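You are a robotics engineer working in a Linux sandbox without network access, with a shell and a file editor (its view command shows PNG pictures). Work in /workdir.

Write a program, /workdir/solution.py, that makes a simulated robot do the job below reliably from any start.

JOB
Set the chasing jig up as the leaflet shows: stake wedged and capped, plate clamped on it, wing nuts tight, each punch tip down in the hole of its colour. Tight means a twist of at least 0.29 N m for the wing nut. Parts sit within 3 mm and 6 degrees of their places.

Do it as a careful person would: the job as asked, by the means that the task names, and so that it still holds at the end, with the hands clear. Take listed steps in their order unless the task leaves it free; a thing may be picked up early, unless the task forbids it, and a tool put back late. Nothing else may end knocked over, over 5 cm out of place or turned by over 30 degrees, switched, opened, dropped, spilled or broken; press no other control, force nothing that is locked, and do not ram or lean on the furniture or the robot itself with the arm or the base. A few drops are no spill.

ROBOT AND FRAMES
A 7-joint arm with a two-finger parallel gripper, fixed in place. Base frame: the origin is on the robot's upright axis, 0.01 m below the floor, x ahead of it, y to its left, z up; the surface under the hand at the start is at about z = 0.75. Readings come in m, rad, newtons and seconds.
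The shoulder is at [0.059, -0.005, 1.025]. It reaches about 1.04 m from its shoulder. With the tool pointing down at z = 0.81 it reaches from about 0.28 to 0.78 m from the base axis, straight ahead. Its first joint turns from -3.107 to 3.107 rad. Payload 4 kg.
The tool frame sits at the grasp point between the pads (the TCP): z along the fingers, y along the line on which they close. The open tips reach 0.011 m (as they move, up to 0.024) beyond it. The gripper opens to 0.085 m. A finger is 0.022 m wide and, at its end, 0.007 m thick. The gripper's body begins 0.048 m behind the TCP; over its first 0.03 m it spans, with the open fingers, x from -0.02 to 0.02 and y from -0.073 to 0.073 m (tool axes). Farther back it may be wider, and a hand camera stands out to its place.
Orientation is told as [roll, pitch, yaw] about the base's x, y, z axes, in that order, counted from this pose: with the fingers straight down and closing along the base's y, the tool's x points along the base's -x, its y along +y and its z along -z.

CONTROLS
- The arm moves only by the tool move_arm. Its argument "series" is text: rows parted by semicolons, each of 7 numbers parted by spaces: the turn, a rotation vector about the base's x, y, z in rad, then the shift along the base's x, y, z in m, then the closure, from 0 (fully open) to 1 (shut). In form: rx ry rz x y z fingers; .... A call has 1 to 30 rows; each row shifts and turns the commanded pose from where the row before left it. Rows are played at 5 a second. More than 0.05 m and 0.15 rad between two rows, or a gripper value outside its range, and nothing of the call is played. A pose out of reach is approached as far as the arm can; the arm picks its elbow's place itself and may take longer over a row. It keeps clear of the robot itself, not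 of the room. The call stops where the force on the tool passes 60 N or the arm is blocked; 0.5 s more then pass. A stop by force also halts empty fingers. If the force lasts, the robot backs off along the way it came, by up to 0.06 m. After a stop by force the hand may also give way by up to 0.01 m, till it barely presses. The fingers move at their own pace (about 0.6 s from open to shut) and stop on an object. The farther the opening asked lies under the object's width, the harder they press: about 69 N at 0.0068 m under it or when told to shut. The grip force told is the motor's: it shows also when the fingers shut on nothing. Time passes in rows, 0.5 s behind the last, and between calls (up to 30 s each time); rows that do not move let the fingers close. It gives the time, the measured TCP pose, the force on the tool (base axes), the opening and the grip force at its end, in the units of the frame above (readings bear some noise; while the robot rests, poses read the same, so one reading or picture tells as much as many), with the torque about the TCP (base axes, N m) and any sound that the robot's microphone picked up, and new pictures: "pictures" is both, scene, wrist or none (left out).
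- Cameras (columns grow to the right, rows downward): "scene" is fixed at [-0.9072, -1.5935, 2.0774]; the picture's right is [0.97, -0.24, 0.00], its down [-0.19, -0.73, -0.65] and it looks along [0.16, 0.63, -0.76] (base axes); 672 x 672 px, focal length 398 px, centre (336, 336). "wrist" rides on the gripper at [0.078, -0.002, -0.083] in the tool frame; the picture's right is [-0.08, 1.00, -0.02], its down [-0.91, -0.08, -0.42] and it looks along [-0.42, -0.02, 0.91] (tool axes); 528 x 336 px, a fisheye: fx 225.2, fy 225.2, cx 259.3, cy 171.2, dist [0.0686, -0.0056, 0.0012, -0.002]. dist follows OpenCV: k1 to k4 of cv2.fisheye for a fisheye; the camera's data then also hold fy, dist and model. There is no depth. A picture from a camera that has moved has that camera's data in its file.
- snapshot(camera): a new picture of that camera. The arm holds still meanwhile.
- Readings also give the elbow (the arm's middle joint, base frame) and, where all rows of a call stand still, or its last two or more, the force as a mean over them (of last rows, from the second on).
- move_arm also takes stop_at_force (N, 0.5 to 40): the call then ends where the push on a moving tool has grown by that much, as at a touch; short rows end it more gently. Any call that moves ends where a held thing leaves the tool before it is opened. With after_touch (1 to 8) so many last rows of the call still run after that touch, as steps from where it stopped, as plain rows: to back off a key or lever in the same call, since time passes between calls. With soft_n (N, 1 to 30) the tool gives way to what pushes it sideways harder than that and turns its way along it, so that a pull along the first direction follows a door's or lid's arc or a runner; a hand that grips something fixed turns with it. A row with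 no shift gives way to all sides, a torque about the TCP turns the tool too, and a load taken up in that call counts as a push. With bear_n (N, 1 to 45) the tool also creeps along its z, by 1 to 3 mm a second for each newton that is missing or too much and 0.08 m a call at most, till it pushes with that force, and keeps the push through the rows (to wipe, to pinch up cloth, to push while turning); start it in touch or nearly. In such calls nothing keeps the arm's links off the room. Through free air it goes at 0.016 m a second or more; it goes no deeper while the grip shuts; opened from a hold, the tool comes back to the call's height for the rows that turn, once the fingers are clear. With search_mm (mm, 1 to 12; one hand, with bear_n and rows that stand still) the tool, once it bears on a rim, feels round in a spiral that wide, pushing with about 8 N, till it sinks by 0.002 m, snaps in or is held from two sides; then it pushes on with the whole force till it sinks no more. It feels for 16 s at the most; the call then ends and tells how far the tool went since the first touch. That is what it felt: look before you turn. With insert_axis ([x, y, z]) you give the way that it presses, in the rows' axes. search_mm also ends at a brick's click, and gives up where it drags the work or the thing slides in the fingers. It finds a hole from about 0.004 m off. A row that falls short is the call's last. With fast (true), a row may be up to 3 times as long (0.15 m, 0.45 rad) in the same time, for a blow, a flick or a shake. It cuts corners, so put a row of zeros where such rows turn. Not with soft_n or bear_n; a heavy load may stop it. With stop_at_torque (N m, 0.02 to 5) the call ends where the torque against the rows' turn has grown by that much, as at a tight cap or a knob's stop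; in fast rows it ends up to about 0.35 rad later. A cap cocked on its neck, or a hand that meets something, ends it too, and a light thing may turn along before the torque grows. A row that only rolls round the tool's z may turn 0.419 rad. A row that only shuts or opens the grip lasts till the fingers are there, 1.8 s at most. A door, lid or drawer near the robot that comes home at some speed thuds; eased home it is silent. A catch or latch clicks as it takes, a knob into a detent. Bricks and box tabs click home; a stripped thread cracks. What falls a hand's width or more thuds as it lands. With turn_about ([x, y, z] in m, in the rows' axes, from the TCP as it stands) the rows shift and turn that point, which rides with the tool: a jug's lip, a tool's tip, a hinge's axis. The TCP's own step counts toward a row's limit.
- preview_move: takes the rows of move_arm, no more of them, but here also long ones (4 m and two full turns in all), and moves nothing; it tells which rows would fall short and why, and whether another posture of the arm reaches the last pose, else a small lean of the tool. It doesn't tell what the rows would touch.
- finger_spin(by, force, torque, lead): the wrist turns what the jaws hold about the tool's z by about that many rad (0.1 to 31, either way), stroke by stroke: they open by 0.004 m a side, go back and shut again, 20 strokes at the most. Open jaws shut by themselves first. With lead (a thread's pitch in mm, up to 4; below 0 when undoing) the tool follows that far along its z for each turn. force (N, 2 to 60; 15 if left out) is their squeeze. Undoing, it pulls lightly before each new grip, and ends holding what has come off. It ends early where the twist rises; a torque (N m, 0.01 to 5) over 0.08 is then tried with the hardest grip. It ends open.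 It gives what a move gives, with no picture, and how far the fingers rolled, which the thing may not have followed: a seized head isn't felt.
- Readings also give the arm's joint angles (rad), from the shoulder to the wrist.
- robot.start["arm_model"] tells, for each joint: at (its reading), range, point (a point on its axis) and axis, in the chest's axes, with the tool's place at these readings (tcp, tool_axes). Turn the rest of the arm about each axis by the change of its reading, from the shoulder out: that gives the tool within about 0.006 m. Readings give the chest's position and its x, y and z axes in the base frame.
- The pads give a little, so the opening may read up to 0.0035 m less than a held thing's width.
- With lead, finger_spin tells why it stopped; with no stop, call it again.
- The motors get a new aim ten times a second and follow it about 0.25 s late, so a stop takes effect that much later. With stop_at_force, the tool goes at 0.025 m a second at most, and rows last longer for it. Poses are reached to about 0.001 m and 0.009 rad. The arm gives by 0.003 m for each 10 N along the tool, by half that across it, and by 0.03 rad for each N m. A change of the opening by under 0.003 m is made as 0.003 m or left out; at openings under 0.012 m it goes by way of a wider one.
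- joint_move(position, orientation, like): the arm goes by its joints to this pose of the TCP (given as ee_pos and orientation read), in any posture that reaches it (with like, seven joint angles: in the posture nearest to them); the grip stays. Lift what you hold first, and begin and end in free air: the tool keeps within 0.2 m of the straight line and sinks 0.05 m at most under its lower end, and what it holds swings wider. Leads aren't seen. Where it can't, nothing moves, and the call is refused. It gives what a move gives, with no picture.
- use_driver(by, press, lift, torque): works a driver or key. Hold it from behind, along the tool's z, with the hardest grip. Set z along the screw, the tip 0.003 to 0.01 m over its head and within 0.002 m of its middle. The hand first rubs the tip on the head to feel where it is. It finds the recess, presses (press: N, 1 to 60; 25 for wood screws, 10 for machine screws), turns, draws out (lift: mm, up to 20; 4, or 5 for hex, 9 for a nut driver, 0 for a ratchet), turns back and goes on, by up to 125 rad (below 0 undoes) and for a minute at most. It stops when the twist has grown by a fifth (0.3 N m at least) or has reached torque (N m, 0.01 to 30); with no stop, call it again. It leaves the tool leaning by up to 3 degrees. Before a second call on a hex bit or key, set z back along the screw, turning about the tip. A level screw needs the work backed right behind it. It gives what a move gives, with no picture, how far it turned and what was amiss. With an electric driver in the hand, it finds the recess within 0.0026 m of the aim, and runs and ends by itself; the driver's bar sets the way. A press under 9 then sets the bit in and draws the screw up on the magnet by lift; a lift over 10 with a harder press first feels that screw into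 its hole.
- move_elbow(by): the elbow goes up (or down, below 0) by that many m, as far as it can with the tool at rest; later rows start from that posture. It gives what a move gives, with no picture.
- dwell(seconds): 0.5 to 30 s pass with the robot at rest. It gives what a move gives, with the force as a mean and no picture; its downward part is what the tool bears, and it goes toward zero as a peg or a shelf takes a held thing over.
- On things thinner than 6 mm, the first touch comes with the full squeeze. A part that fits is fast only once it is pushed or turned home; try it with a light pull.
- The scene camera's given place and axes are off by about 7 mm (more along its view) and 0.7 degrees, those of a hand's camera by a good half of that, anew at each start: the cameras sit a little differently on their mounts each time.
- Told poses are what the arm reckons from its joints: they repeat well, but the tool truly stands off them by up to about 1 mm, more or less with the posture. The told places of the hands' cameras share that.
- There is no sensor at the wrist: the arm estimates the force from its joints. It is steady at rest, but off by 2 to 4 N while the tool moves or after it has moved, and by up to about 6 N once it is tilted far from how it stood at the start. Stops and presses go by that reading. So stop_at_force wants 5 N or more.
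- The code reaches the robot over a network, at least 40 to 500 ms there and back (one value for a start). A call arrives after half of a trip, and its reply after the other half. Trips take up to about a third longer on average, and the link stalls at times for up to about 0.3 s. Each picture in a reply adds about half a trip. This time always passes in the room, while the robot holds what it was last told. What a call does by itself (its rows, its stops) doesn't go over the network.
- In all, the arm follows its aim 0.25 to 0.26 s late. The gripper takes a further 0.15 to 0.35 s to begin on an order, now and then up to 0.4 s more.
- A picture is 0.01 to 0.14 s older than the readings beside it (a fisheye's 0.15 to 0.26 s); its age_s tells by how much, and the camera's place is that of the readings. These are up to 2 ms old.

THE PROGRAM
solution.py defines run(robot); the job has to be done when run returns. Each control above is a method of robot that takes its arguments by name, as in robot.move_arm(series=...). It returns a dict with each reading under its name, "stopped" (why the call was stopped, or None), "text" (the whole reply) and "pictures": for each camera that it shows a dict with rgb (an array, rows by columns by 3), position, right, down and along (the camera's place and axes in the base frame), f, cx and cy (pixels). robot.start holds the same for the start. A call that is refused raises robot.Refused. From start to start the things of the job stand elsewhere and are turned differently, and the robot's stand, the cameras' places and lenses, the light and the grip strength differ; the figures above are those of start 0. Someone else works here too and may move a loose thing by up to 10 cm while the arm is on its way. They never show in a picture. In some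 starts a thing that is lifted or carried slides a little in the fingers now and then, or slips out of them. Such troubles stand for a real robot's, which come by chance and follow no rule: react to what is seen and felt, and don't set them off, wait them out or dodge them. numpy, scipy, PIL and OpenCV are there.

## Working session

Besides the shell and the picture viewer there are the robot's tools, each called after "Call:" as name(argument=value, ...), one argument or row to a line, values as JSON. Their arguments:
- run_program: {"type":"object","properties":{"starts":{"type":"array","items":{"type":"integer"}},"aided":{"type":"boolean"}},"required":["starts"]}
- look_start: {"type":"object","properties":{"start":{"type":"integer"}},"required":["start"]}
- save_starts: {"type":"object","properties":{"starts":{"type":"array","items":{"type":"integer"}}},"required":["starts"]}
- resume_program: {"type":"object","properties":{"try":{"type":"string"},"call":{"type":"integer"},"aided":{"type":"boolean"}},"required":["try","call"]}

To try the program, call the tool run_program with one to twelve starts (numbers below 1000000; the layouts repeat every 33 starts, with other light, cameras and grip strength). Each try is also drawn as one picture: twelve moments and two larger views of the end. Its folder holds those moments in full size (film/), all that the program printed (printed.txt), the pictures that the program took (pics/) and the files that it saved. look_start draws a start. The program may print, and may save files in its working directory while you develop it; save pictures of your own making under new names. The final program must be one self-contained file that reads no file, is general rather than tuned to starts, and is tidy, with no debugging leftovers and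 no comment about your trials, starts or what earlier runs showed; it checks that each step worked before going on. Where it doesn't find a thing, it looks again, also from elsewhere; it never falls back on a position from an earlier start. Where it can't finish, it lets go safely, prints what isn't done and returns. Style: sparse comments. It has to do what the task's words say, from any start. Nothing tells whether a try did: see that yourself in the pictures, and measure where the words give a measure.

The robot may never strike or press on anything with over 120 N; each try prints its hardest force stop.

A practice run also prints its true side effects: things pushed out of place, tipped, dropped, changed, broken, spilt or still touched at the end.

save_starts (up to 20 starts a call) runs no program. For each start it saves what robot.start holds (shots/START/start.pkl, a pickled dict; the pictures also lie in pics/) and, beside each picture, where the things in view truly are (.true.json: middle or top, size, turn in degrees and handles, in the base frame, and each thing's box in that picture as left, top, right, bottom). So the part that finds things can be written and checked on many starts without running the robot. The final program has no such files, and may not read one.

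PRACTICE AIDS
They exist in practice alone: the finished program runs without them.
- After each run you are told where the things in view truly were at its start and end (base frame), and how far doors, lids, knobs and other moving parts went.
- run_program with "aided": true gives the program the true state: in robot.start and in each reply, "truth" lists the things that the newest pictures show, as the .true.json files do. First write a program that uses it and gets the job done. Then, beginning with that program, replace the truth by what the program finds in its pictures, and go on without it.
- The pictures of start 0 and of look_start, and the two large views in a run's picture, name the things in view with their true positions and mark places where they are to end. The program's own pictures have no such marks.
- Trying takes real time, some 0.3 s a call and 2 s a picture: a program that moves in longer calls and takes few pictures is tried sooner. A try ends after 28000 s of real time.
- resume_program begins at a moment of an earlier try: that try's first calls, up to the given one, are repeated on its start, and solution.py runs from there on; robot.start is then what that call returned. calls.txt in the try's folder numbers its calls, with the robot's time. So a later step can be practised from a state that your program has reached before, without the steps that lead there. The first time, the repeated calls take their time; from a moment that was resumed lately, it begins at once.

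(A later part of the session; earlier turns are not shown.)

```bash
cd /workdir && cat src/e_arm.py
```

```text
# ---------------------------------------------------------------- arm

SHOULDER = np.array([0.06, 0.0, 1.025])
UPPER_ARM, FOREARM, WRIST = 0.4208, 0.3143, 0.3095
OPEN = 0.085


class Trouble(Exception):
    """A step did not work."""


class Gone(Trouble):
    """A thing is not where it was."""

    def __init__(self, thing):
        super().__init__(f"the {thing.kind.name} is not where it was")
        self.thing = thing


def wrist_of(T):
    return T[:3, 3] - T[:3, 2] * WRIST - SHOULDER


def overreach(T):
    """How far the wrist is beyond the distance at which the shoulder still lifts with ease."""
    return max(0.0, norm(wrist_of(T)[:2]) - 0.63)


def wrist_turn(T):
    """Roughly the angle of the last joint."""
    return wrap(bearing(T[:3, 1]) - bearing(T[:3, 3]) + np.pi / 2)


def angle_about(a, b, axis):
    return np.arctan2((np.cross(a, b) * axis).sum(-1), (a * b).sum(-1))


def postures(T):
    """Strain and joint angles for a tool pose, at each swivel of the elbow. From 100 on it can't be taken."""
    w, z = wrist_of(T), T[:3, 2]
    d, swivel, side = norm(w), np.arange(-48, 49, 6) * DEG, unit(np.cross(EZ, w))
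    lift = np.arccos(np.clip((UPPER_ARM ** 2 + d ** 2 - FOREARM ** 2) / (2 * UPPER_ARM * d), -1, 0.999))
    out = np.cos(swivel)[:, None] * np.cross(w / d, side) + np.sin(swivel)[:, None] * side
    upper = np.cos(lift) * w / d + np.sin(lift) * out
    fore = unit(w - upper * UPPER_ARM)
    ahead = np.where(upper[:, :2] @ w[:2] < 0, -1, 1)
    axis2, axis4, axis6 = unit(np.cross(EZ, upper)) * ahead[:, None], unit(np.cross(upper, fore)), unit(np.cross(fore, z))
    q = np.c_[bearing(upper.T * ahead), ahead * np.arccos(upper[:, 2]), -angle_about(axis2, axis4, upper),
              angle_about(upper, fore, axis4), -angle_about(axis4, axis6, fore), angle_about(fore, z, axis6),
              -angle_about(axis6, -T[:3, 1], z)]
    near = np.c_[(q[:, 5] - 1.7) / 0.27, (0.6 - q[:, 5]) / 0.3, (np.abs(q[:, 6]) - 2.55) / 0.4,
                 (np.abs(q[:, 4]) - 1.5) / 0.7, (np.abs(q[:, 0]) - 1.45) / 0.4]
    beyond = (near.max(axis=1) > 1) | (not 0.262 < d < 0.728 or norm(w[:2]) < 0.2)
    return swivel ** 2 * 2 + (np.maximum(near, 0) ** 2).sum(1) + max(0, (d - 0.68) / 0.05) ** 2 + 100 * beyond, q


def strain(T):
    least = postures(T)[0].min()
    return least if least < 100 else np.inf


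def posture(T, *later):
    """Joint angles for a pose, with the elbow where it also suits the poses that follow."""
    strains, joints = postures(T)
    return joints[np.argmin(strains + sum(postures(other)[0] for other in later))]


def posture_like(T, joints):
    return min(postures(T)[1], key=lambda q: norm(q - joints))


def tool_at(q):
    T = pose(SHOULDER)
    for turn, bend, length in ((q[0], q[1], UPPER_ARM), (-q[2], q[3], FOREARM), (-q[4], q[5], WRIST)):
        T = T @ pose(R=rot(EZ * turn) @ rot(EY * bend)) @ pose(EZ * length)
    return T @ flat(ORIGIN, np.pi - q[6])


def level_way(a, b):
    """Postures between two others that keep the tool on an even arc round the base, as far as the joints allow."""
    start, end = tool_at(a)[:3, 3], tool_at(b)[:3, 3]
    turn = EZ * wrap(bearing(end) - bearing(start))
    for t in (0.25, 0.5, 0.75):
        q = a + t * (b - a)
        T = pose(rot(turn * t) @ (start + t * (rot(-turn) @ end - start)), tool_at(q)[:3, :3])
        near = [other for cost, other in zip(*postures(T)) if cost < 100 and norm(other - q) < 1]
        yield min(near, key=lambda other: norm(other - q), default=q)


def raised(T, height):
    """The pose lifted to at least a height, and drawn in as far as the reach then demands."""
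    limit, T = max(0.71, norm(wrist_of(T))), shifted(T, EZ * max(0.0, height - T[2, 3]))
    w = wrist_of(T)
    return shifted(T, heading(bearing(w)) * min(0.0, np.sqrt(max(limit ** 2 - w[2] ** 2, 0.0)) - norm(w[:2])))


def above(T, height):
    """The pose lifted to a height, or as near to it as the arm can still hold the tool that way."""
    lifts = (raised(T, z) for z in np.arange(height, T[2, 3], -0.02))
    return next((high for high in lifts if np.isfinite(strain(high))), T)


def between(A, B, step=0.045, turn=0.14):
    shift, vector = B[:3, 3] - A[:3, 3], rotvec(B[:3, :3] @ A[:3, :3].T)
    n = int(max(1, np.ceil(norm(shift) / step), np.ceil(norm(vector) / turn)))
    return [pose(A[:3, 3] + shift * t, rot(vector * t) @ A[:3, :3]) for t in np.arange(1, n + 1) / n]


def series(start, poses, closure):
    rows = []
    for A, B in zip([start] + poses, poses):
        row = np.r_[rotvec(B[:3, :3] @ A[:3, :3].T), B[:3, 3] - A[:3, 3], closure]
        rows.append(" ".join(f"{v:.6f}" for v in row))
    return "; ".join(rows)


class Arm:
    """The robot's controls, worked with absolute poses. `aim` follows the commanded pose."""

    def __init__(self, robot):
        self.robot, self.closure, self.optics = robot, 0.0, Optics()
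        self.note(robot.start)
        self.aim = self.tool

    def note(self, reply):
        self.reply = reply
        self.tool = pose(reply["ee_pos"], Rotation.from_euler("xyz", reply["orientation"]).as_matrix() @ TOOL_DOWN)
        self.gap, self.torque, self.joints = reply["finger_gap"], reply["torque"][2], np.array(reply["joint angles"])
        self.force = np.array(reply["ft_force"])  #D
        return reply

    def play(self, poses, turn=0.148, **options):
        """Moves through the poses; False where it was stopped or fell short."""
        poses = [T for A, B in zip([self.aim] + poses, poses) for T in between(A, B, 0.049, turn)]
        for i in range(0, len(poses), 30):
            part = poses[i:i + 30]
            reply = self.note(self.robot.move_arm(series=series(self.aim, part, self.closure), **options))
            if reply["stopped"] or "out of reach" in reply["text"]:
                self.aim = self.tool
                return False
            self.aim = self.tool if "bear_n" in options else part[-1]
        return True

    def line(self, T, step=0.045, **options):
        if overreach(self.aim) and T[2, 3] > self.aim[2, 3]:
            step = min(step, 0.006)
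        return np.allclose(self.aim, T, atol=1e-5) or self.play(between(self.aim, T, step), **options)

    def move(self, by, step=0.02, **options):
        return self.line(shifted(self.aim, by), step, **options)

    def twist(self, angle, rise=0.0, **options):
        """Rolls the downward tool about its own axis, anticlockwise as seen from above."""
        parts = np.linspace(0, 1, int(abs(angle) / 0.4) + 2)[1:]
        return self.play([self.aim @ flat(-EZ * rise * t, -angle * t) for t in parts], 0.41, **options)

    def settle(self, T):
        """In free air: a fine move from the measured pose, in the whole steps that the arm can make."""
        shift = np.round((T - self.tool)[:3, 3] / MM) * MM
        turn = np.round(rotvec(T[:3, :3] @ self.tool[:3, :3].T) / (0.5 * DEG)) * 0.5 * DEG
        self.aim = self.tool
        if shift.any() or turn.any():
            self.line(shifted(turned(self.tool, turn, self.tool[:3, 3]), shift), 0.01)

    def press(self, goal, way, force, past=0.004, step=0.003):
        """Advances along a way until a little past the goal or until it is held up; gives what is left to go."""
        left = (goal - self.tool)[:3, 3] @ way
        for _ in range(4):
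            free = self.move(way * max(0, (goal - self.aim)[:3, 3] @ way + past), step, stop_at_force=force)
            before, left = left, (goal - self.tool)[:3, 3] @ way
            if free or left < 0.001 or before - left < 0.001:
                break
        return left

    def joint_move(self, T, joints):
        """Gives the reply, or None where the move is refused."""
        angles = Rotation.from_matrix(T[:3, :3] @ TOOL_DOWN).as_euler("xyz")
        with contextlib.suppress(self.robot.Refused):
            self.note(self.robot.joint_move(position=T[:3, 3].tolist(), orientation=angles.tolist(), like=joints.tolist()))
            self.aim = self.tool if self.reply["stopped"] else T
            return self.reply

    def swing(self, joints, T=None):
        """Goes by the joints to a posture, or to the pose T in nearly that posture; at close quarters it feels its way."""
        stops = np.linspace(self.joints, joints, int(abs(joints - self.joints)[:4].max() / 0.9) + 2)
        for a, b in zip(stops, stops[1:]):
            goal = T if T is not None and np.allclose(b, joints) else tool_at(b)
            rows = [*map(tool_at, np.linspace(a, b, 31)[1:-1]), goal]
            while rows and not self.joint_move(goal, b):
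                log('REFUSED', len(rows), a.round(2), b.round(2))  #D
                if not self.play(rows[:10], stop_at_force=15):
                    return False
                del rows[:10]
            if self.reply["stopped"]:
                return False
        return True

    def jaws(self, gap):
        closure = float(np.clip(1 - gap / OPEN, 0, 1))
        if closure != self.closure:
            self.closure = closure
            self.play([self.aim])

    def view(self):
        return View(self.reply["pictures"]["wrist"], self.tool, self.gap, self.optics)

    def look(self):
        self.play([self.aim], pictures="wrist")
        return self.view()
```

```bash
cd /workdir && cat src/g_plan.py && cat src/f_bench.py
```

```text
# ---------------------------------------------------------------- grasps and clearance

ALL_ROUND = np.arange(0, 360, 15) * DEG
ANY, ACROSS, ALONG = [heading(angle) for angle in ALL_ROUND], (EY, -EY), (EX, -EX)
PLATE_SLOPE = 20 * DEG

# A grip: its cost, the point between the pads, the closing lines, the width there, how far the tips should
# reach past the point and how far below it they may, and whether it suits the thing's place in the jig.
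Grip = collections.namedtuple("Grip", "cost point lines width depth room final")
GRIPS = {
    STAKE: [Grip(0, (0, 0, 62), ANY, 48.3, 8, 8, True)],
    WEDGE: [Grip(cost, (x, 0, 8.5), ACROSS, 11.6, 6, 6.5, x < -20)
            for cost, x in ((0.1, -50), (0, -38), (0.1, -28), (0, -6), (0.5, 20), (0.7, 40))]
    + [Grip(0, (x, 0, height / 2), (EZ, -EZ), height, 6, 6, False) for x, height in ((45, 11), (25, 12.6))],
    CAP: [Grip(0, (0, 0, 10), ANY, 56.5, 6, 7, True)],
    DOG: [Grip(0, (1, 0, 6), ACROSS, 21.2, 4, 4, True), Grip(0.4, (14, 0, 6), ACROSS, 21.2, 4, 4, True),
          Grip(0.6, (-11, 0, 6), ACROSS, 21.2, 4, 4, True), Grip(0.6, (-1.4, 0, 6), ALONG, 49.2, 4, 4, False)],
    NUT: [Grip(0, (0, 0, 14), ACROSS, 38.7, 6, 7, True), Grip(0.1, (0, 0, 16), ACROSS, 38.7, 6, 14.5, False)],
    PUNCH: [Grip(cost, (0, 0, z), ANY, 11.5, 10, 25, z > 80) for cost, z in ((0, 82), (0, 55), (0.3, 30))],
}

# A grasp: its cost, the tool's pose, the thing's pose in the tool once it is held, its width and the opening.
Grasp = collections.namedtuple("Grasp", "cost tool hold width opening")


class Held:
    """A thing in the fingers: its pose in the tool frame, the opening on it, where it was taken and how it looked."""

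    def __init__(self, thing, hold, width, taken_at):
        self.thing, self.hold, self.width, self.taken_at = thing, hold, width, taken_at
        self.first_hold, self.origin, self.shape = hold, thing.T, thing.kind.shape

    def tool_for(self, T):
        return T @ inv(self.hold)


def tip_reach(gap):
    return finger_outlines(gap)[0][0][0][1] * MM


def pad_spot(R, depth, limits):
    """Where on the pads (x, and how far in from the tips) a point sits best if they may sink only so far under it."""
    x, inset = np.meshgrid(np.arange(-9, 9.1, 0.5) * MM, np.linspace(1.5 * MM, depth, 12))
    merit = np.minimum(inset, 11 * MM - np.abs(x)) + 0.3 * inset - 0.1 * np.abs(x)
    for down, room in ((down @ R, room) for down, room in limits):
        merit[11 * MM * abs(down[0]) - x * down[0] + inset * down[2] > room + 1e-5] = -1
    best = np.unravel_index(merit.argmax(), merit.shape)
    return (x[best], inset[best]) if merit[best] > 0 else None


def makeshift_grips(thing):
    """Grips across any level line on which the pads would meet the thing about face to face."""
    middle = thing.kind.middle / thing.kind.mm
    points = thing.kind.shape.points / thing.kind.mm - middle
    for angle, offset in itertools.product(ALL_ROUND[:12], (0, -7, 7)):
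        x, y, _ = axes = rot(EZ * angle).T @ thing.T[:3, :3]
        u, v, w = axes @ points[abs(points @ x - offset) < 10].T
        near, far = v < v.min() + 0.5, v > v.max() - 0.5
        skew = max(u[near].min() - u[far].max(), u[far].min() - u[near].max(), 0) / np.ptp(v)
        if skew < 0.25 and np.ptp(v) < 60:
            point = middle + [offset, (v.min() + v.max()) / 2, min(w[near].mean(), w[far].mean())] @ axes
            yield Grip(1.5 + 5 * skew + abs(offset) / 14, point, (y, -y), np.ptp(v), 5, 99, False)


def side_grasps(thing, final):
    """Grasps with the closing line level, and for a mere move also ones that lean sideways."""
    kind, mm, floor = thing.kind, thing.kind.mm, thing.floor
    pitches = np.arange(-70, 71, 10) * DEG
    if final and kind is not PUNCH:
        pitches = [] if thing.T[2, 2] < 0.999 else [0] if kind is NUT else pitches
    grips = [(grip, pitches) for grip in GRIPS[kind] if grip.final or not final]
    if not final:
        grips += [(grip, [0]) for grip in makeshift_grips(thing)]
    for grip, pitches in grips:
        lines = np.array(grip.lines) @ thing.T[:3, :3].T
        if grip.lines is ANY and abs(thing.T[2, 2]) < 0.995:
            lines = np.outer((1, -1), unit(np.cross(EZ, thing.T[:3, 2])))
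        for line, pitch in itertools.product(lines, pitches):
            y, sink = unit(line * [1, 1, 0]), max(0.0, abs(line[2]) * grip.width * mm / 2 - 1.5 * MM)
            point, width = apply(thing.T, np.array(grip.point) * mm) - EZ * sink, grip.width * mm * (line @ y)
            clearance = np.clip(point[2] - floor - 3 * MM, 0.4 * MM, 1.6 * MM)
            R = rot(y * pitch) @ np.c_[np.cross(EZ, y), y, -EZ]
            limits = [(-EZ, point[2] - floor - clearance), (-thing.T[:3, 2], grip.room * mm)]
            spot = abs(line[2]) < 0.4 and pad_spot(R, grip.depth * mm, limits)
            if not spot:
                continue
            tool = pose(point - R @ [spot[0], 0, tip_reach(width) - spot[1]], R)
            cost = grip.cost + 1.5 * abs(pitch) + max(0, 3.5 - spot[1] / MM) / 2 + 50 * sink
            hold = inv(tool) @ thing.T
            # The stake is heavy at full stretch, and the camera should see the wedge's tip.
            cost += 40 * overreach(tool) * (kind is STAKE) + 1.2 * (kind is WEDGE and hold[0, 0] < 0)
            for extra, slack in ((0, 0.016), (0.7, 0.008)):
                yield Grasp(cost + extra, tool, hold, width, width + slack)
            for roll in np.array([-16, -12, -7, 7, 12, 16] if kind in (WEDGE, DOG, PUNCH) and not final else []) * DEG:
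                if (width + 0.011) * abs(roll) < spot[1] + MM:
                    leaning = shifted(turned(tool, R[:, 0] * roll, point), EZ * (width / 2 + 0.009) * abs(roll))
                    yield Grasp(cost + 1.5 + 4 * abs(roll), leaning, hold, width, width + 0.008)


def rim_grasps(plate):
    """Pinches of the plate's sloping wall, with one finger under it and just above the table."""
    for angle, side, roll in itertools.product(ALL_ROUND, (-1, 1), np.array([54, 48, 40, 32]) * DEG):
        tip = apply(plate.T, (EZ * 13.5 - heading(angle) * 67) * PLATE.mm)
        axes = [plate.T[:3, :3] @ hand(angle - side * np.pi / 2, 0, side * a) for a in (roll, np.pi / 2 - PLATE_SLOPE)]
        tool, level = (pose(tip - R[:, 2] * tip_reach(0), R) for R in axes)
        opening = 2 * ((13.5 * PLATE.mm - 1.5 * MM) / np.sin(roll) - 7.5 * MM)
        yield Grasp(5 * abs(50 * DEG - roll), tool, inv(level) @ plate.T, 0.004, opening)


def head_grasps(stake):
    """For a stake that lies in a tight place: grasps that lean round its axis, and pinches of its head's faces."""
    axis, width = stake.T[:3, 2], 22.8 * STAKE.mm
    for grasp, roll in itertools.product(side_grasps(stake, False), np.array([-24, -12, 12, 24]) * DEG):
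        if grasp.width > 45 * STAKE.mm:
            tool = shifted(turned(grasp.tool, axis * roll, stake.middle), EZ * 0.008 * abs(roll))
            yield grasp._replace(cost=grasp.cost + 4 * abs(roll), tool=tool, hold=inv(tool) @ stake.T)
    for y, pitch in itertools.product((axis, -axis), np.arange(-45, 46, 15) * DEG):
        z = rot(axis * pitch) @ unit(axis * axis[2] - EZ)
        tip = apply(stake.T, EZ * 61.8 * STAKE.mm) - z * 15.5 * STAKE.mm
        tool = pose(tip - z * tip_reach(width), np.c_[np.cross(y, z), y, z])
        yield Grasp(2 + abs(pitch), tool, inv(tool) @ stake.T, width, width + 0.016)


def grasps(thing, final):
    def clears_palm(grasp):
        x, _, z = apply(grasp.hold, thing.kind.hull).T
        return not ((z < -0.042) & (abs(x) < 0.025) | (z < -0.06) & (abs(x) < 0.045)).any()

    yield from rim_grasps(thing) if thing.kind is PLATE else filter(clears_palm, side_grasps(thing, final))
    if thing.kind is STAKE and abs(thing.T[2, 2]) < 0.4 and not final:
        yield from head_grasps(thing)


@functools.lru_cache(None)
def finger_points(gap_mm):
    points = []
    for outline, half in finger_outlines(gap_mm * MM):
        for a, b in zip(np.array(outline), np.roll(outline, 1, axis=0)):
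            points += [(x, side * y, z) for y, z in np.linspace(a, b, int(norm(b - a) / 9) + 1, endpoint=False)
                       for side in (-1, 1) for x in np.linspace(-half, half, int(half / 4) + 2)]
    return np.array(points) * MM


def body_points(eye):
    """Points on the gripper's body and its plug, the wrist, the camera and its bracket, in the tool frame."""
    rings = [lifted(circle(36 if z > -110 else 48, n=14), z) for z in range(-66, -340, -18)]
    rings += itertools.product([-54], (-16, 0, 16), (-83, -105, -127))
    x, y, z = eye / MM
    rings += [lifted(circle(radius, x - inward, y, 10), z + dz)
              for radius, inward, dz in ((8, 0, 8), (21, 0, 2), (24, -2, -12), (24, 0, -28), (24, 15, -45))]
    return np.vstack(rings) * MM


class Terrain:
    """Heights that the hand has to stay above, widened by a small, a middling and a large margin."""

    def __init__(self, bench, things, body):
        heights = np.maximum(bench.clutter, bench.relief(things))
        self.bench, self.body, self.costs = bench, body, {}
        self.maps = [cv2.dilate(heights, disc(radius)) for radius in (1, 4, 11)]

    def depth(self, points, margin):
        return (self.bench.at(self.maps[margin], points) - points[:, 2]).max()

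    def cost(self, T, gap):
        """How awkward and how tight a tool pose is; infinite where it can't be taken."""
        key = (T.round(4) + 0.0).tobytes(), gap
        if key not in self.costs:
            fingers, body = apply(T, finger_points(round(gap / MM))), apply(T, self.body)
            if self.depth(fingers, 0) > -0.001 or self.depth(body, 1) > -0.003:
                self.costs[key] = np.inf
            else:
                self.costs[key] = (strain(T) + 0.8 * (self.depth(fingers, 1) > 0)
                                   + 0.2 * (self.depth(fingers, 2) > 0) + 0.5 * (self.depth(body, 2) > -0.015))
        return self.costs[key]

    def sweep(self, stops, gap, *load):
        """How deep the hand and its load reach into the heights, step by step along some postures."""
        points = np.vstack([finger_points(round(gap / MM)), self.body, *load])
        for a, b in zip(stops, stops[1:]):
            for q in np.linspace(a, b, int(norm((b - a) * [0.8, 0.7, 0.4, 0.5, 0.3, 0.3, 0.15]) / 0.02) + 2):
                yield self.depth(apply(tool_at(q), points), 1)

    def cheapest(self, options, limit=np.inf, toll=None):
        """Of options (cost, [(tool pose, gap, weight), ...], result), the total cost and the result of the best."""
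        best = None
        for cost, stations, result in sorted(options, key=lambda option: option[0]):
            for T, gap, weight in stations:
                if cost < limit:
                    cost += weight * self.cost(T, gap)
            if toll and cost < limit:
                cost += toll(*result)
            if cost < limit:
                limit, best = cost, result
        return limit, best


# ---------------------------------------------------------------- the bench

WALL, EASEL, ALIKE, TAPER = 1.0, 0.34, 0.6, 0.077
SLOTS = np.array([(x, 0, 6) for x in (-64.5, -21.5, 21.5, 64.5)])


def opened(mask, radius):
    return cv2.morphologyEx(mask.astype(np.uint8), cv2.MORPH_OPEN, disc(int(radius / CELL))) > 0


def colour_at(points, views, keep):
    """The chroma of the more strongly coloured of the looks that the views had at some points."""
    colours = []
    for view in views:
        uv = view.project(points)
        seen = keep(points, view.eye) & (sample(view.clear, uv) > 0.99)
        if seen.mean() > 0.5:
            colours.append(np.median(chroma(sample(view.rgb, uv[seen])), axis=0) - view.optics.green)
    return np.median(sorted(colours, key=norm)[len(colours) // 2:], axis=0) if colours else np.zeros(2)


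def band_colour(punch, views, keep, height=71):
    points = apply(punch.T, np.outer([height - 3, height, height + 3], EZ) * PUNCH.mm)
    return colour_at(points, [view for view in views if abs(unit(view.eye - points[2]) @ punch.T[:3, 2]) < 0.92], keep)


def rating(thing, views, keep):
    """From about 0.7 up, the views show the thing there."""
    support, contrast, colour = agreement(thing.kind.shape, thing.T, views, keep)
    if thing.kind is PUNCH:
        band, shaft = band_colour(thing, views, keep), band_colour(thing, views, keep, 55)
        return support + (min(norm(band - shaft) - 0.25, 0.3) if band.any() else 0 if upright(thing.T) else -0.3)
    warmth = colour[0] - colour[1]
    off_colour = {STAKE: warmth - 0.25, DOG: warmth - 0.2, CAP: 0.4 - warmth}.get(thing.kind, 0)
    return support + contrast / 2 - np.clip(3 * off_colour, 0, 0.6)


def refined(kind, poses, views, keep):
    """The rating of the thing that fits best near one of some guessed poses, and that thing."""
    things = [Thing(kind, settle(kind, T, views, keep)) for T in poses]
    return max(((rating(thing, views, keep), thing) for thing in things), key=lambda pair: pair[0])


def propped(thing, views, keep):
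    """The rating of the thing that fits best near a guessed one if it may tilt any way, and that thing."""
    kind, tilts = thing.kind, lifted(np.vstack([[0, 0], circle(0.15, n=4), circle(0.4, n=6)]), 0)
    starts = [resting(kind, rot(tilt) @ thing.T[:3, :3], thing.spot) for tilt in tilts]
    return refined(kind, [settle_freely(kind, T, views, keep) for T in starts], views, keep)


def slotted(T, views, keep):
    """The rating of the punch that fits best in a slot of the stand, where it is free to lean, and that punch."""
    waist = apply(T, EZ * 24 * PUNCH.mm)
    straight = pose(waist - EZ * 24 * PUNCH.mm)
    found = refined(PUNCH, [straight], views, keep)
    leaning = [turned(straight, tilt, waist) for tilt in lifted(circle(0.15, n=10), 0)]
    return found if found[0] > 0.65 else refined(PUNCH, [straight] + leaning, views, keep)


def either_way_up(T, views, keep):
    """The pose of a wedge, turned over if its ends lean as they do when it lies on its slope."""
    def place(x):
        return T @ flat(x[:3], x[3]) @ pose(-EX * x[5] * 0.008, [[1 + x[4], 0, x[5]], EY, EZ])

    spread = [0.002, 0.002, 0.001, 0.05, 0.02, 0.2]
    fit = Fit(WEDGE.shape, views, place, [0, 0, 0, 0, 0, TAPER / 2], spread, (3, 2, 2, 2), keep)
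    log('shear', round(fit.x[5], 3))  #D
    midline = T[:3, :3] @ unit(EX - EZ * TAPER / 2)
    return turned(T, midline * np.pi, apply(T, EZ * 7.25 * WEDGE.mm)) if fit.x[5] > TAPER / 4 else T


def has_room(thing, others):
    """Whether a thing could be there without sharing its place with another."""
    points = apply(thing.T, thing.kind.shape.points * 0.8 + thing.kind.middle * 0.2)
    return not any(other.kind.shape.contains(apply(inv(other.T), points)).mean() > 0.03 for other in others)


class Bench:
    """What is known of the table: the jig with the parts on it, loose things, and the heights of all else."""

    def __init__(self, jig, views):
        self.jig, self.z = jig, jig[2, 3]
        self.grid = level_grid(jig[:3, 3], 0.85, CELL)
        self.placed, self.loose = [Thing(JIG, jig)], []
        rings = [apply(jig, lifted(circle(10.5, x, y, 8), RACK_TOP) * JIG.mm) for x, y in HOLES]
        self.ring_colours = unit(np.array([colour_at(ring, views, unhidden(self.placed)) for ring in rings]))
        self.chart(views)
        self.first_clutter = np.zeros_like(self.clutter)

    def others(self, thing=None):
        return [other for other in self.placed + self.loose if other is not thing]

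    def file(self, thing, among):
        """Lists a thing among the placed or the loose ones."""
        for things in (self.placed, self.loose):
            things[:] = [other for other in things if other is not thing]
        among.append(thing)

    def cells(self, points):
        return (points[..., :2] - self.grid[0, 0, :2]) / CELL

    def at(self, image, points):
        i, j = np.clip(np.round(self.cells(points)).astype(int), 0, len(image) - 1).T
        return image[i, j]

    def chart(self, views, afresh=True):
        """Maps the table top. Beyond it stands a wall, what is broad slopes like the leaflet, and the rest is low."""
        odd, weight = top_view(views, self.grid, solids_of(self.others()), lambda view, uv: sample(view.oddness, uv)[..., None])
        covered = cv2.dilate(self.relief(self.others()), disc(4)) > self.z
        odd = self.odd = np.fmin(np.select([covered, weight > 0.004], [0, odd[..., 0]], np.nan), np.nan if afresh else self.odd)
        plain = opened(odd < 1.1, 0.016) | covered
        labels, _ = ndimage.label(plain | (norm(self.grid - apply(self.jig, EX * 0.1)) < 0.34))
        top = np.argwhere(plain & (labels == self.at(labels, self.jig[:3, 3])))
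        corners = cv2.boxPoints(cv2.minAreaRect(top.astype(np.float32)))
        self.table, aisle = np.zeros((2, *odd.shape), np.uint8)
        fill(self.table, corners, 1)
        fill(aisle, np.vstack([corners, corners - self.jig[:2, 0] / CELL]), 1)
        odd = np.where(self.table, odd, 0)
        beyond = (ndimage.distance_transform_edt(aisle == 0) * CELL > 0.07) & (norm(self.grid[..., :2]) > 0.6)
        broad, low = opened(~opened(odd < 1.1, 0.008), 0.05), opened(odd > 2.5, 0.012)
        self.bulky = opened(low, 0.02) | broad | beyond
        self.clutter = np.float32(self.z + np.select([beyond, broad, low], [WALL, self.ramp(broad), 0.05]))

    def ramp(self, area):
        """Heights that rise from the front edge of an area behind the jig, more steeply than the leaflet does."""
        back, side, _ = np.moveaxis(apply(inv(self.jig), self.grid), 2, 0)
        lanes, area = ((side - side.min()) / 0.01).astype(int), area & (back > 0.17)
        front = np.ones(lanes.max() + 1)
        np.minimum.at(front, lanes[area], back[area])
        depth = back - ndimage.minimum_filter(front, 13)[lanes]
        return np.where(depth < 0, 0.1, np.minimum(0.006 + 2 * depth, EASEL))

    def relief(self, things):
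        heights = np.zeros(self.grid.shape[:2], np.float32)
        for solid in sorted(solids_of(things), key=lambda solid: solid[:, 2].max()):
            fill(heights, self.cells(solid), solid[:, 2].max())
        return heights

    def likeness(self, punch, views):
        """How like the colour of each hole's ring a punch's band is, from -1 to 1; zeros where no band shows."""
        colour = band_colour(punch, views, unhidden(self.others(punch)))
        return self.ring_colours @ unit(colour) * (norm(colour) > 0.45)

    def match_punches(self, views):
        """Shares the free holes out among the loose punches, and counts those that got one."""
        punches = [thing for thing in self.loose if thing.kind is PUNCH]
        free = [all(thing.hole != hole for thing in self.placed) for hole in range(len(HOLES))]
        rows = [self.likeness(punch, best_views(views, punch.middle, 8)) * free for punch in punches]
        table = np.reshape(rows, (-1, len(HOLES)))
        holes = {i: hole for i, hole in zip(*linear_sum_assignment(-table.clip(0))) if table[i, hole] > ALIKE}
        for i, punch in enumerate(punches):
            punch.hole = holes.get(i)
        return len(holes)

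    def find(self, kind, views, centre, half, area, count, known):
        """Ratings and things of a kind that may lie in an area near a point; what is mostly hidden counts for little."""
        keep = unhidden(known)
        for T in guesses(kind, views, centre, half, known, functools.partial(self.at, area), count):
            near = best_views(views, apply(T, kind.middle))
            score, thing = refined(kind, [T], near, keep)
            shown = max((keep(apply(thing.T, kind.hull), view.eye).mean() for view in near), default=0)
            yield score - 2 * max(0, 0.55 - shown), thing

    def may_lean(self, thing, known):
        heights = cv2.dilate(np.maximum(self.clutter, self.relief(known)), disc(2))
        return self.at(heights, apply(thing.T, thing.kind.hull)).max() - 0.004 > thing.floor > self.z - 0.004

    def sightings(self, thing, views, centre, reach, least):
        """Where a thing may be near a point, the likeliest first: on any level patch or, given views enough, leaning."""
        def ranked():
            return sorted(((score + 0.2 * (seen.floor > self.z + 0.008 and thing.kind is not PUNCH), seen)
                           for score, seen in found), key=lambda pair: -pair[0])

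        known, found = self.others(thing), []
        relief, near = np.maximum(self.relief(known), self.z), norm(self.grid[..., :2] - centre[:2]) < reach
        for z in np.unique(relief[near]):
            if (opened(relief == z, 0.014) & near).any():
                found += self.find(thing.kind, views, np.r_[centre[:2], z], reach, (relief == z) & near, 3, known)
        for guess in [thing] + [seen for _, seen in ranked()[:4]]:
            if len(views) > 2 and self.may_lean(guess, known):
                score, seen = propped(guess, views, unhidden(known))
                log('  propped', round(score, 2), describe(seen), round((seen.floor - self.z) / MM), self.may_lean(seen, known), has_room(seen, known), terr(seen))  #D
                found += [(score - 0.12, seen)] * bool(self.may_lean(seen, known))
        # A falling plate may have shoved loose things aside.
        fixed = self.placed if thing.kind is PLATE else known
        found = [(score, seen) for score, seen in ranked() if score > least and has_room(seen, fixed)]
        for score, seen in found[:1]: log('sighted', thing.kind.name, reach, round(score, 2), describe(seen), round((seen.floor - self.z) / MM), terr(seen))  #D
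        return [seen for _, seen in found]

    def take_stock(self, views, least):
        """Finds the things on the table, the large ones first; those seen before make up the number."""
        wanted = {kind: kind.count - sum(thing.kind is kind for thing in self.placed) for kind in KINDS}
        earlier, self.loose, left = self.loose, [], dict(wanted)
        for group in ((PLATE, STAND, KEEPER), (CAP, STAKE), (WEDGE, DOG, NUT), (PUNCH,)):
            self.chart(views)
            area = cv2.dilate(self.table, np.ones((121, 121))) if PLATE in group else self.table
            area = (area > 0) & (self.relief(self.others()) < self.z) & ~(self.bulky & (NUT in group or PUNCH in group))
            found = [pair for kind in group if left[kind] > 0
                     for pair in self.find(kind, views, self.jig[:3, 3], 0.7, area, left[kind] + 4, self.others())]
            found += [(least + 0.001, thing) for thing in earlier if thing.kind in group]
            for score, thing in sorted(found, key=lambda pair: -pair[0]):
                if score > least and left[thing.kind] > 0 and has_room(thing, self.others()):
                    left[thing.kind] -= 1
                    self.loose.append(thing)
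                    thing.score = score  #D
                    if thing.kind is STAND:
                        near, keep = best_views(views, thing.middle, 4), unhidden(self.others())
                        self.loose += [slotted(thing.T @ pose(slot * STAND.mm), near, keep)[1] for slot in SLOTS]
            left[PUNCH] = wanted[PUNCH] - self.match_punches(views)
        self.chart(views)
        if not earlier:
            self.first_clutter = self.clutter
```

```bash
cd /workdir && ls runs/102_start3119 && cat runs/102_start3119/printed.txt && ls runs/102_start3119/pics | tail -30 && cat dev/dur.py dev/pp.py dev/probe.py && tail -90 runs/102_start3119/calls.txt | cut -c1-200
```

```text
calls.txt
film
film.png
pics
printed.txt
solution.py
Wing nut tightened with 0.67 N m.
Stopped because the way was not free. Not done: start wing nut 2, tighten wing nut 2, start wing nut 3, tighten wing nut 3, rack punch 1, rack punch 2, rack punch 3, rack punch 4, check the clamped plate.
558_wrist.json
558_wrist.png
562_wrist.json
562_wrist.png
564_wrist.json
564_wrist.png
566_wrist.json
566_wrist.png
568_wrist.json
568_wrist.png
570_wrist.json
570_wrist.png
572_wrist.json
572_wrist.png
574_wrist.json
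574_wrist.png
576_wrist.json
576_wrist.png
581_wrist.json
581_wrist.png
585_wrist.json
585_wrist.png
589_wrist.json
589_wrist.png
591_wrist.json
591_wrist.png
596_wrist.json
596_wrist.png
599_wrist.json
599_wrist.png
# usage: dur.py RUNDIR from to : durations of calls
import sys
L=[l.split() for l in open('/workdir/runs/%s/calls.txt'%sys.argv[1])]
print(' '.join('%s%s:%.1f'%(b[0],b[3][0],float(b[1])-float(a[1])) for a,b in zip(L,L[1:]) if int(sys.argv[2])<=int(b[0])<=int(sys.argv[3])))
# usage: pp.py RUNDIR cols zoom n1 n2 ... (or a-b) : sheet of a try's own pictures
import sys,glob,cv2,numpy as np,re
d='/workdir/runs/'+sys.argv[1]; cols=int(sys.argv[2]); z=float(sys.argv[3])
have=sorted(int(re.findall(r'(\d+)_wrist',f)[0]) for f in glob.glob(d+'/pics/*_wrist.png')); N=[]
for a in sys.argv[4:]:
    if '-' in a: lo,hi=map(int,a.split('-')); N+=[n for n in have if lo<=n<=hi]
    else: N.append(int(a))
I=[]
for n in N:
    im=cv2.resize(cv2.imread(d+'/pics/%03d_wrist.png'%n),None,fx=z,fy=z,interpolation=cv2.INTER_AREA if z<1 else cv2.INTER_CUBIC)
    cv2.putText(im,str(n),(3,16),0,.55,(0,255,255),2); I.append(im)
while len(I)%cols: I.append(0*I[0])
cv2.imwrite('/workdir/pics/m.png',np.vstack([np.hstack(I[i:i+cols]) for i in range(0,len(I),cols)]))
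def run(robot):
    s = robot.start
    print(s["stopped"], s["ee_pos"], s["finger_gap"], s["ft_force"], s["text"][:60], s["text"][-160:])
465 1116.3 s move_arm
466 1145.0 s joint_move
467 1148.9 s joint_move
468 1150.8 s move_arm
469 1151.9 s move_arm
470 1155.1 s joint_move
471 1156.3 s move_arm
472 1157.4 s move_arm
473 1159.4 s move_arm
474 1160.5 s joint_move
475 1161.7 s move_arm
476 1162.8 s move_arm
477 1164.8 s move_arm
478 1166.0 s joint_move
479 1167.0 s move_arm
480 1168.1 s move_arm
481 1177.1 s move_arm
482 1179.5 s joint_move
483 1180.6 s move_arm
484 1189.8 s joint_move
485 1190.9 s move_arm
486 1195.7 s joint_move
487 1196.7 s move_arm
488 1200.7 s joint_move
489 1201.8 s move_arm
490 1213.2 s joint_move
491 1214.3 s move_arm
492 1219.0 s joint_move
493 1220.1 s move_arm
494 1221.5 s joint_move
495 1222.7 s move_arm
496 1224.1 s joint_move
497 1225.2 s move_arm
498 1234.5 s joint_move
499 1235.6 s move_arm
500 1252.2 s move_arm
501 1254.1 s joint_move
502 1255.9 s move_arm
503 1257.0 s move_arm
504 1278.6 s move_arm
505 1281.2 s joint_move
506 1282.3 s move_arm
507 1289.8 s joint_move
508 1290.9 s move_arm
509 1295.4 s joint_move
510 1296.5 s move_arm
511 1299.8 s joint_move
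512 1301.7 s move_arm
513 1305.0 s joint_move
514 1306.0 s move_arm
515 1311.7 s joint_move
516 1312.8 s move_arm
517 1316.0 s joint_move
518 1317.1 s move_arm
519 1320.8 s joint_move
520 1321.9 s move_arm
521 1349.7 s joint_move
522 1352.4 s joint_move
523 1354.7 s move_arm
524 1355.7 s move_arm
525 1363.1 s move_arm
526 1367.7 s joint_move
527 1369.8 s move_arm
528 1370.9 s move_arm
529 1377.4 s move_arm
530 1382.4 s joint_move
531 1385.1 s move_arm
532 1386.2 s move_arm
533 1387.8 s joint_move
534 1388.8 s move_arm
535 1393.5 s move_arm
536 1397.6 s move_arm
537 1400.1 s joint_move
538 1401.9 s move_arm
539 1403.0 s move_arm
540 1405.9 s move_arm
541 1407.6 s move_arm
542 1408.7 s move_arm
543 1410.4 s move_arm
544 1412.3 s move_arm
545 1414.3 s move_arm
546 1416.4 s move_arm
547 1418.4 s move_arm
548 1420.4 s move_arm
549 1422.5 s move_arm
550 1424.5 s move_arm
551 1426.5 s move_arm
552 1429.1 s move_arm
553 1430.5 s move_arm
554 1432.8 s move_arm
```

View /workdir/runs/102_start3119/film.png

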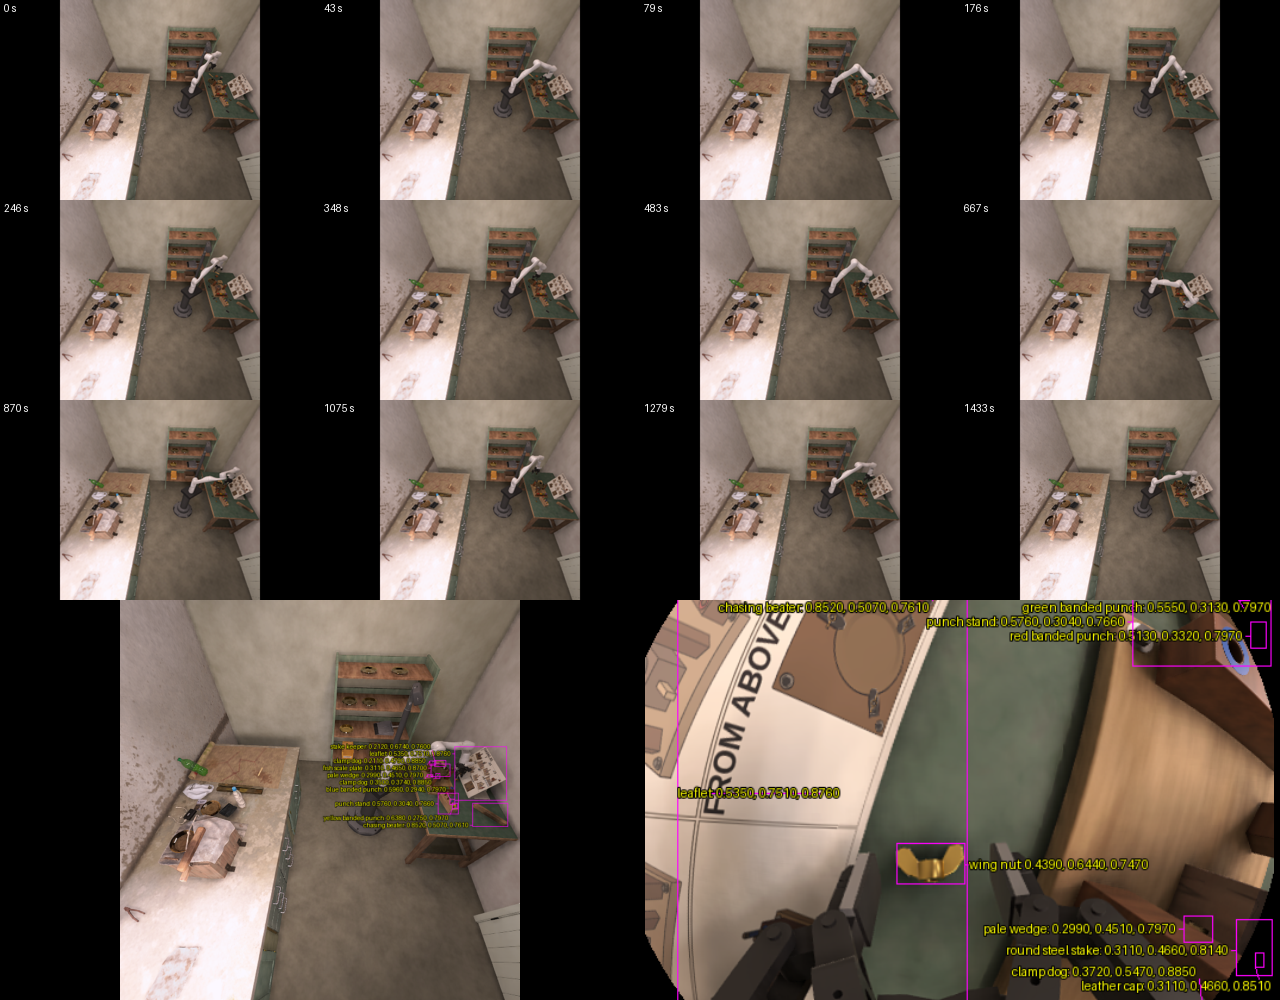

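```bash
cd /workdir && ls runs/102_start3119/pics | grep png | tr '\n' ' ' && python3 dev/dur.py 102_start3119 380 554
```

```text
000_scene.png 000_wrist.png 003_wrist.png 006_wrist.png 009_wrist.png 011_wrist.png 014_wrist.png 017_wrist.png 019_wrist.png 022_wrist.png 025_wrist.png 028_wrist.png 031_wrist.png 033_wrist.png 036_wrist.png 038_wrist.png 041_wrist.png 044_wrist.png 048_wrist.png 054_wrist.png 059_wrist.png 066_wrist.png 069_wrist.png 078_wrist.png 085_wrist.png 091_wrist.png 096_wrist.png 103_wrist.png 107_wrist.png 117_wrist.png 133_wrist.png 139_wrist.png 142_wrist.png 147_wrist.png 156_wrist.png 162_wrist.png 167_wrist.png 170_wrist.png 191_wrist.png 194_wrist.png 200_wrist.png 203_wrist.png 212_wrist.png 218_wrist.png 224_wrist.png 228_wrist.png 231_wrist.png 240_wrist.png 246_wrist.png 250_wrist.png 254_wrist.png 257_wrist.png 267_wrist.png 273_wrist.png 279_wrist.png 281_wrist.png 285_wrist.png 289_wrist.png 298_wrist.png 303_wrist.png 305_wrist.png 311_wrist.png 316_wrist.png 324_wrist.png 331_wrist.png 333_wrist.png 337_wrist.png 341_wrist.png 350_wrist.png 357_wrist.png 361_wrist.png 450_wrist.png 455_wrist.png 457_wrist.png 461_wrist.png 464_wrist.png 472_wrist.png 478_wrist.png 481_wrist.png 483_wrist.png 485_wrist.png 489_wrist.png 491_wrist.png 494_wrist.png 496_wrist.png 498_wrist.png 500_wrist.png 504_wrist.png 506_wrist.png 508_wrist.png 510_wrist.png 512_wrist.png 514_wrist.png 516_wrist.png 518_wrist.png 523_wrist.png 526_wrist.png 530_wrist.png 534_wrist.png 537_wrist.png 539_wrist.png 541_wrist.png 543_wrist.png 546_wrist.png 548_wrist.png 550_wrist.png 552_wrist.png 554_wrist.png 558_wrist.png 562_wrist.png 564_wrist.png 566_wrist.png 568_wrist.png 570_wrist.png 572_wrist.png 574_wrist.png 576_wrist.png 581_wrist.png 585_wrist.png 589_wrist.png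 591_wrist.png 596_wrist.png 599_wrist.png 380m:1.5 381m:3.3 382m:1.0 383m:1.7 384m:3.7 385m:1.1 386m:1.1 387m:1.1 388m:1.1 389m:1.1 390m:1.0 391m:1.1 392m:1.2 393m:1.0 394m:1.1 395m:1.1 396m:1.1 397m:1.1 398m:1.5 399m:1.3 400m:1.0 401m:2.1 402j:2.5 403j:2.5 404m:2.0 405m:1.1 406j:5.2 407m:1.1 408m:2.6 409j:3.5 410m:1.1 411m:1.0 412m:2.9 413m:1.5 414m:1.1 415m:1.5 416m:1.1 417j:1.2 418j:1.1 419j:1.2 420j:1.2 421m:1.3 422m:1.1 423m:2.5 424m:1.3 425m:1.5 426j:1.5 427m:1.1 428m:2.4 429j:1.9 430m:1.0 431j:13.6 432m:1.1 433j:7.4 434m:1.2 435m:1.4 436j:6.3 437m:1.1 438m:1.1 439j:2.9 440m:1.1 441j:10.8 442m:1.1 443j:10.7 444m:1.0 445j:4.4 446m:1.1 447j:15.2 448m:1.1 449j:18.1 450j:2.4 451m:1.1 452j:10.5 453m:1.0 454j:3.9 455m:1.0 456j:3.5 457m:1.8 458j:2.8 459m:1.1 460j:3.6 461m:1.8 462j:3.9 463m:1.1 464j:3.5 465m:1.1 466j:28.7 467j:3.9 468m:1.9 469m:1.1 470j:3.2 471m:1.2 472m:1.1 473m:2.0 474j:1.1 475m:1.2 476m:1.1 477m:2.0 478j:1.2 479m:1.0 480m:1.1 481m:9.0 482j:2.4 483m:1.1 484j:9.2 485m:1.1 486j:4.8 487m:1.0 488j:4.0 489m:1.1 490j:11.4 491m:1.1 492j:4.7 493m:1.1 494j:1.4 495m:1.2 496j:1.4 497m:1.1 498j:9.3 499m:1.1 500m:16.6 501j:1.9 502m:1.8 503m:1.1 504m:21.6 505j:2.6 506m:1.1 507j:7.5 508m:1.1 509j:4.5 510m:1.1 511j:3.3 512m:1.9 513j:3.3 514m:1.0 515j:5.7 516m:1.1 517j:3.2 518m:1.1 519j:3.7 520m:1.1 521j:27.8 522j:2.7 523m:2.3 524m:1.0 525m:7.4 526j:4.6 527m:2.1 528m:1.1 529m:6.5 530j:5.0 531m:2.7 532m:1.1 533j:1.6 534m:1.0 535m:4.7 536m:4.1 537j:2.5 538m:1.8 539m:1.1 540m:2.9 541m:1.7 542m:1.1 543m:1.7 544m:1.9 545m:2.0 546m:2.1 547m:2.0 548m:2.0 549m:2.1 550m:2.0 551m:2.0 552m:2.6 553m:1.4 554m:2.3
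```

```bash
cd /workdir && python3 dev/pp.py 102_start3119 6 0.5 450-599
```

```text
(no output)
```

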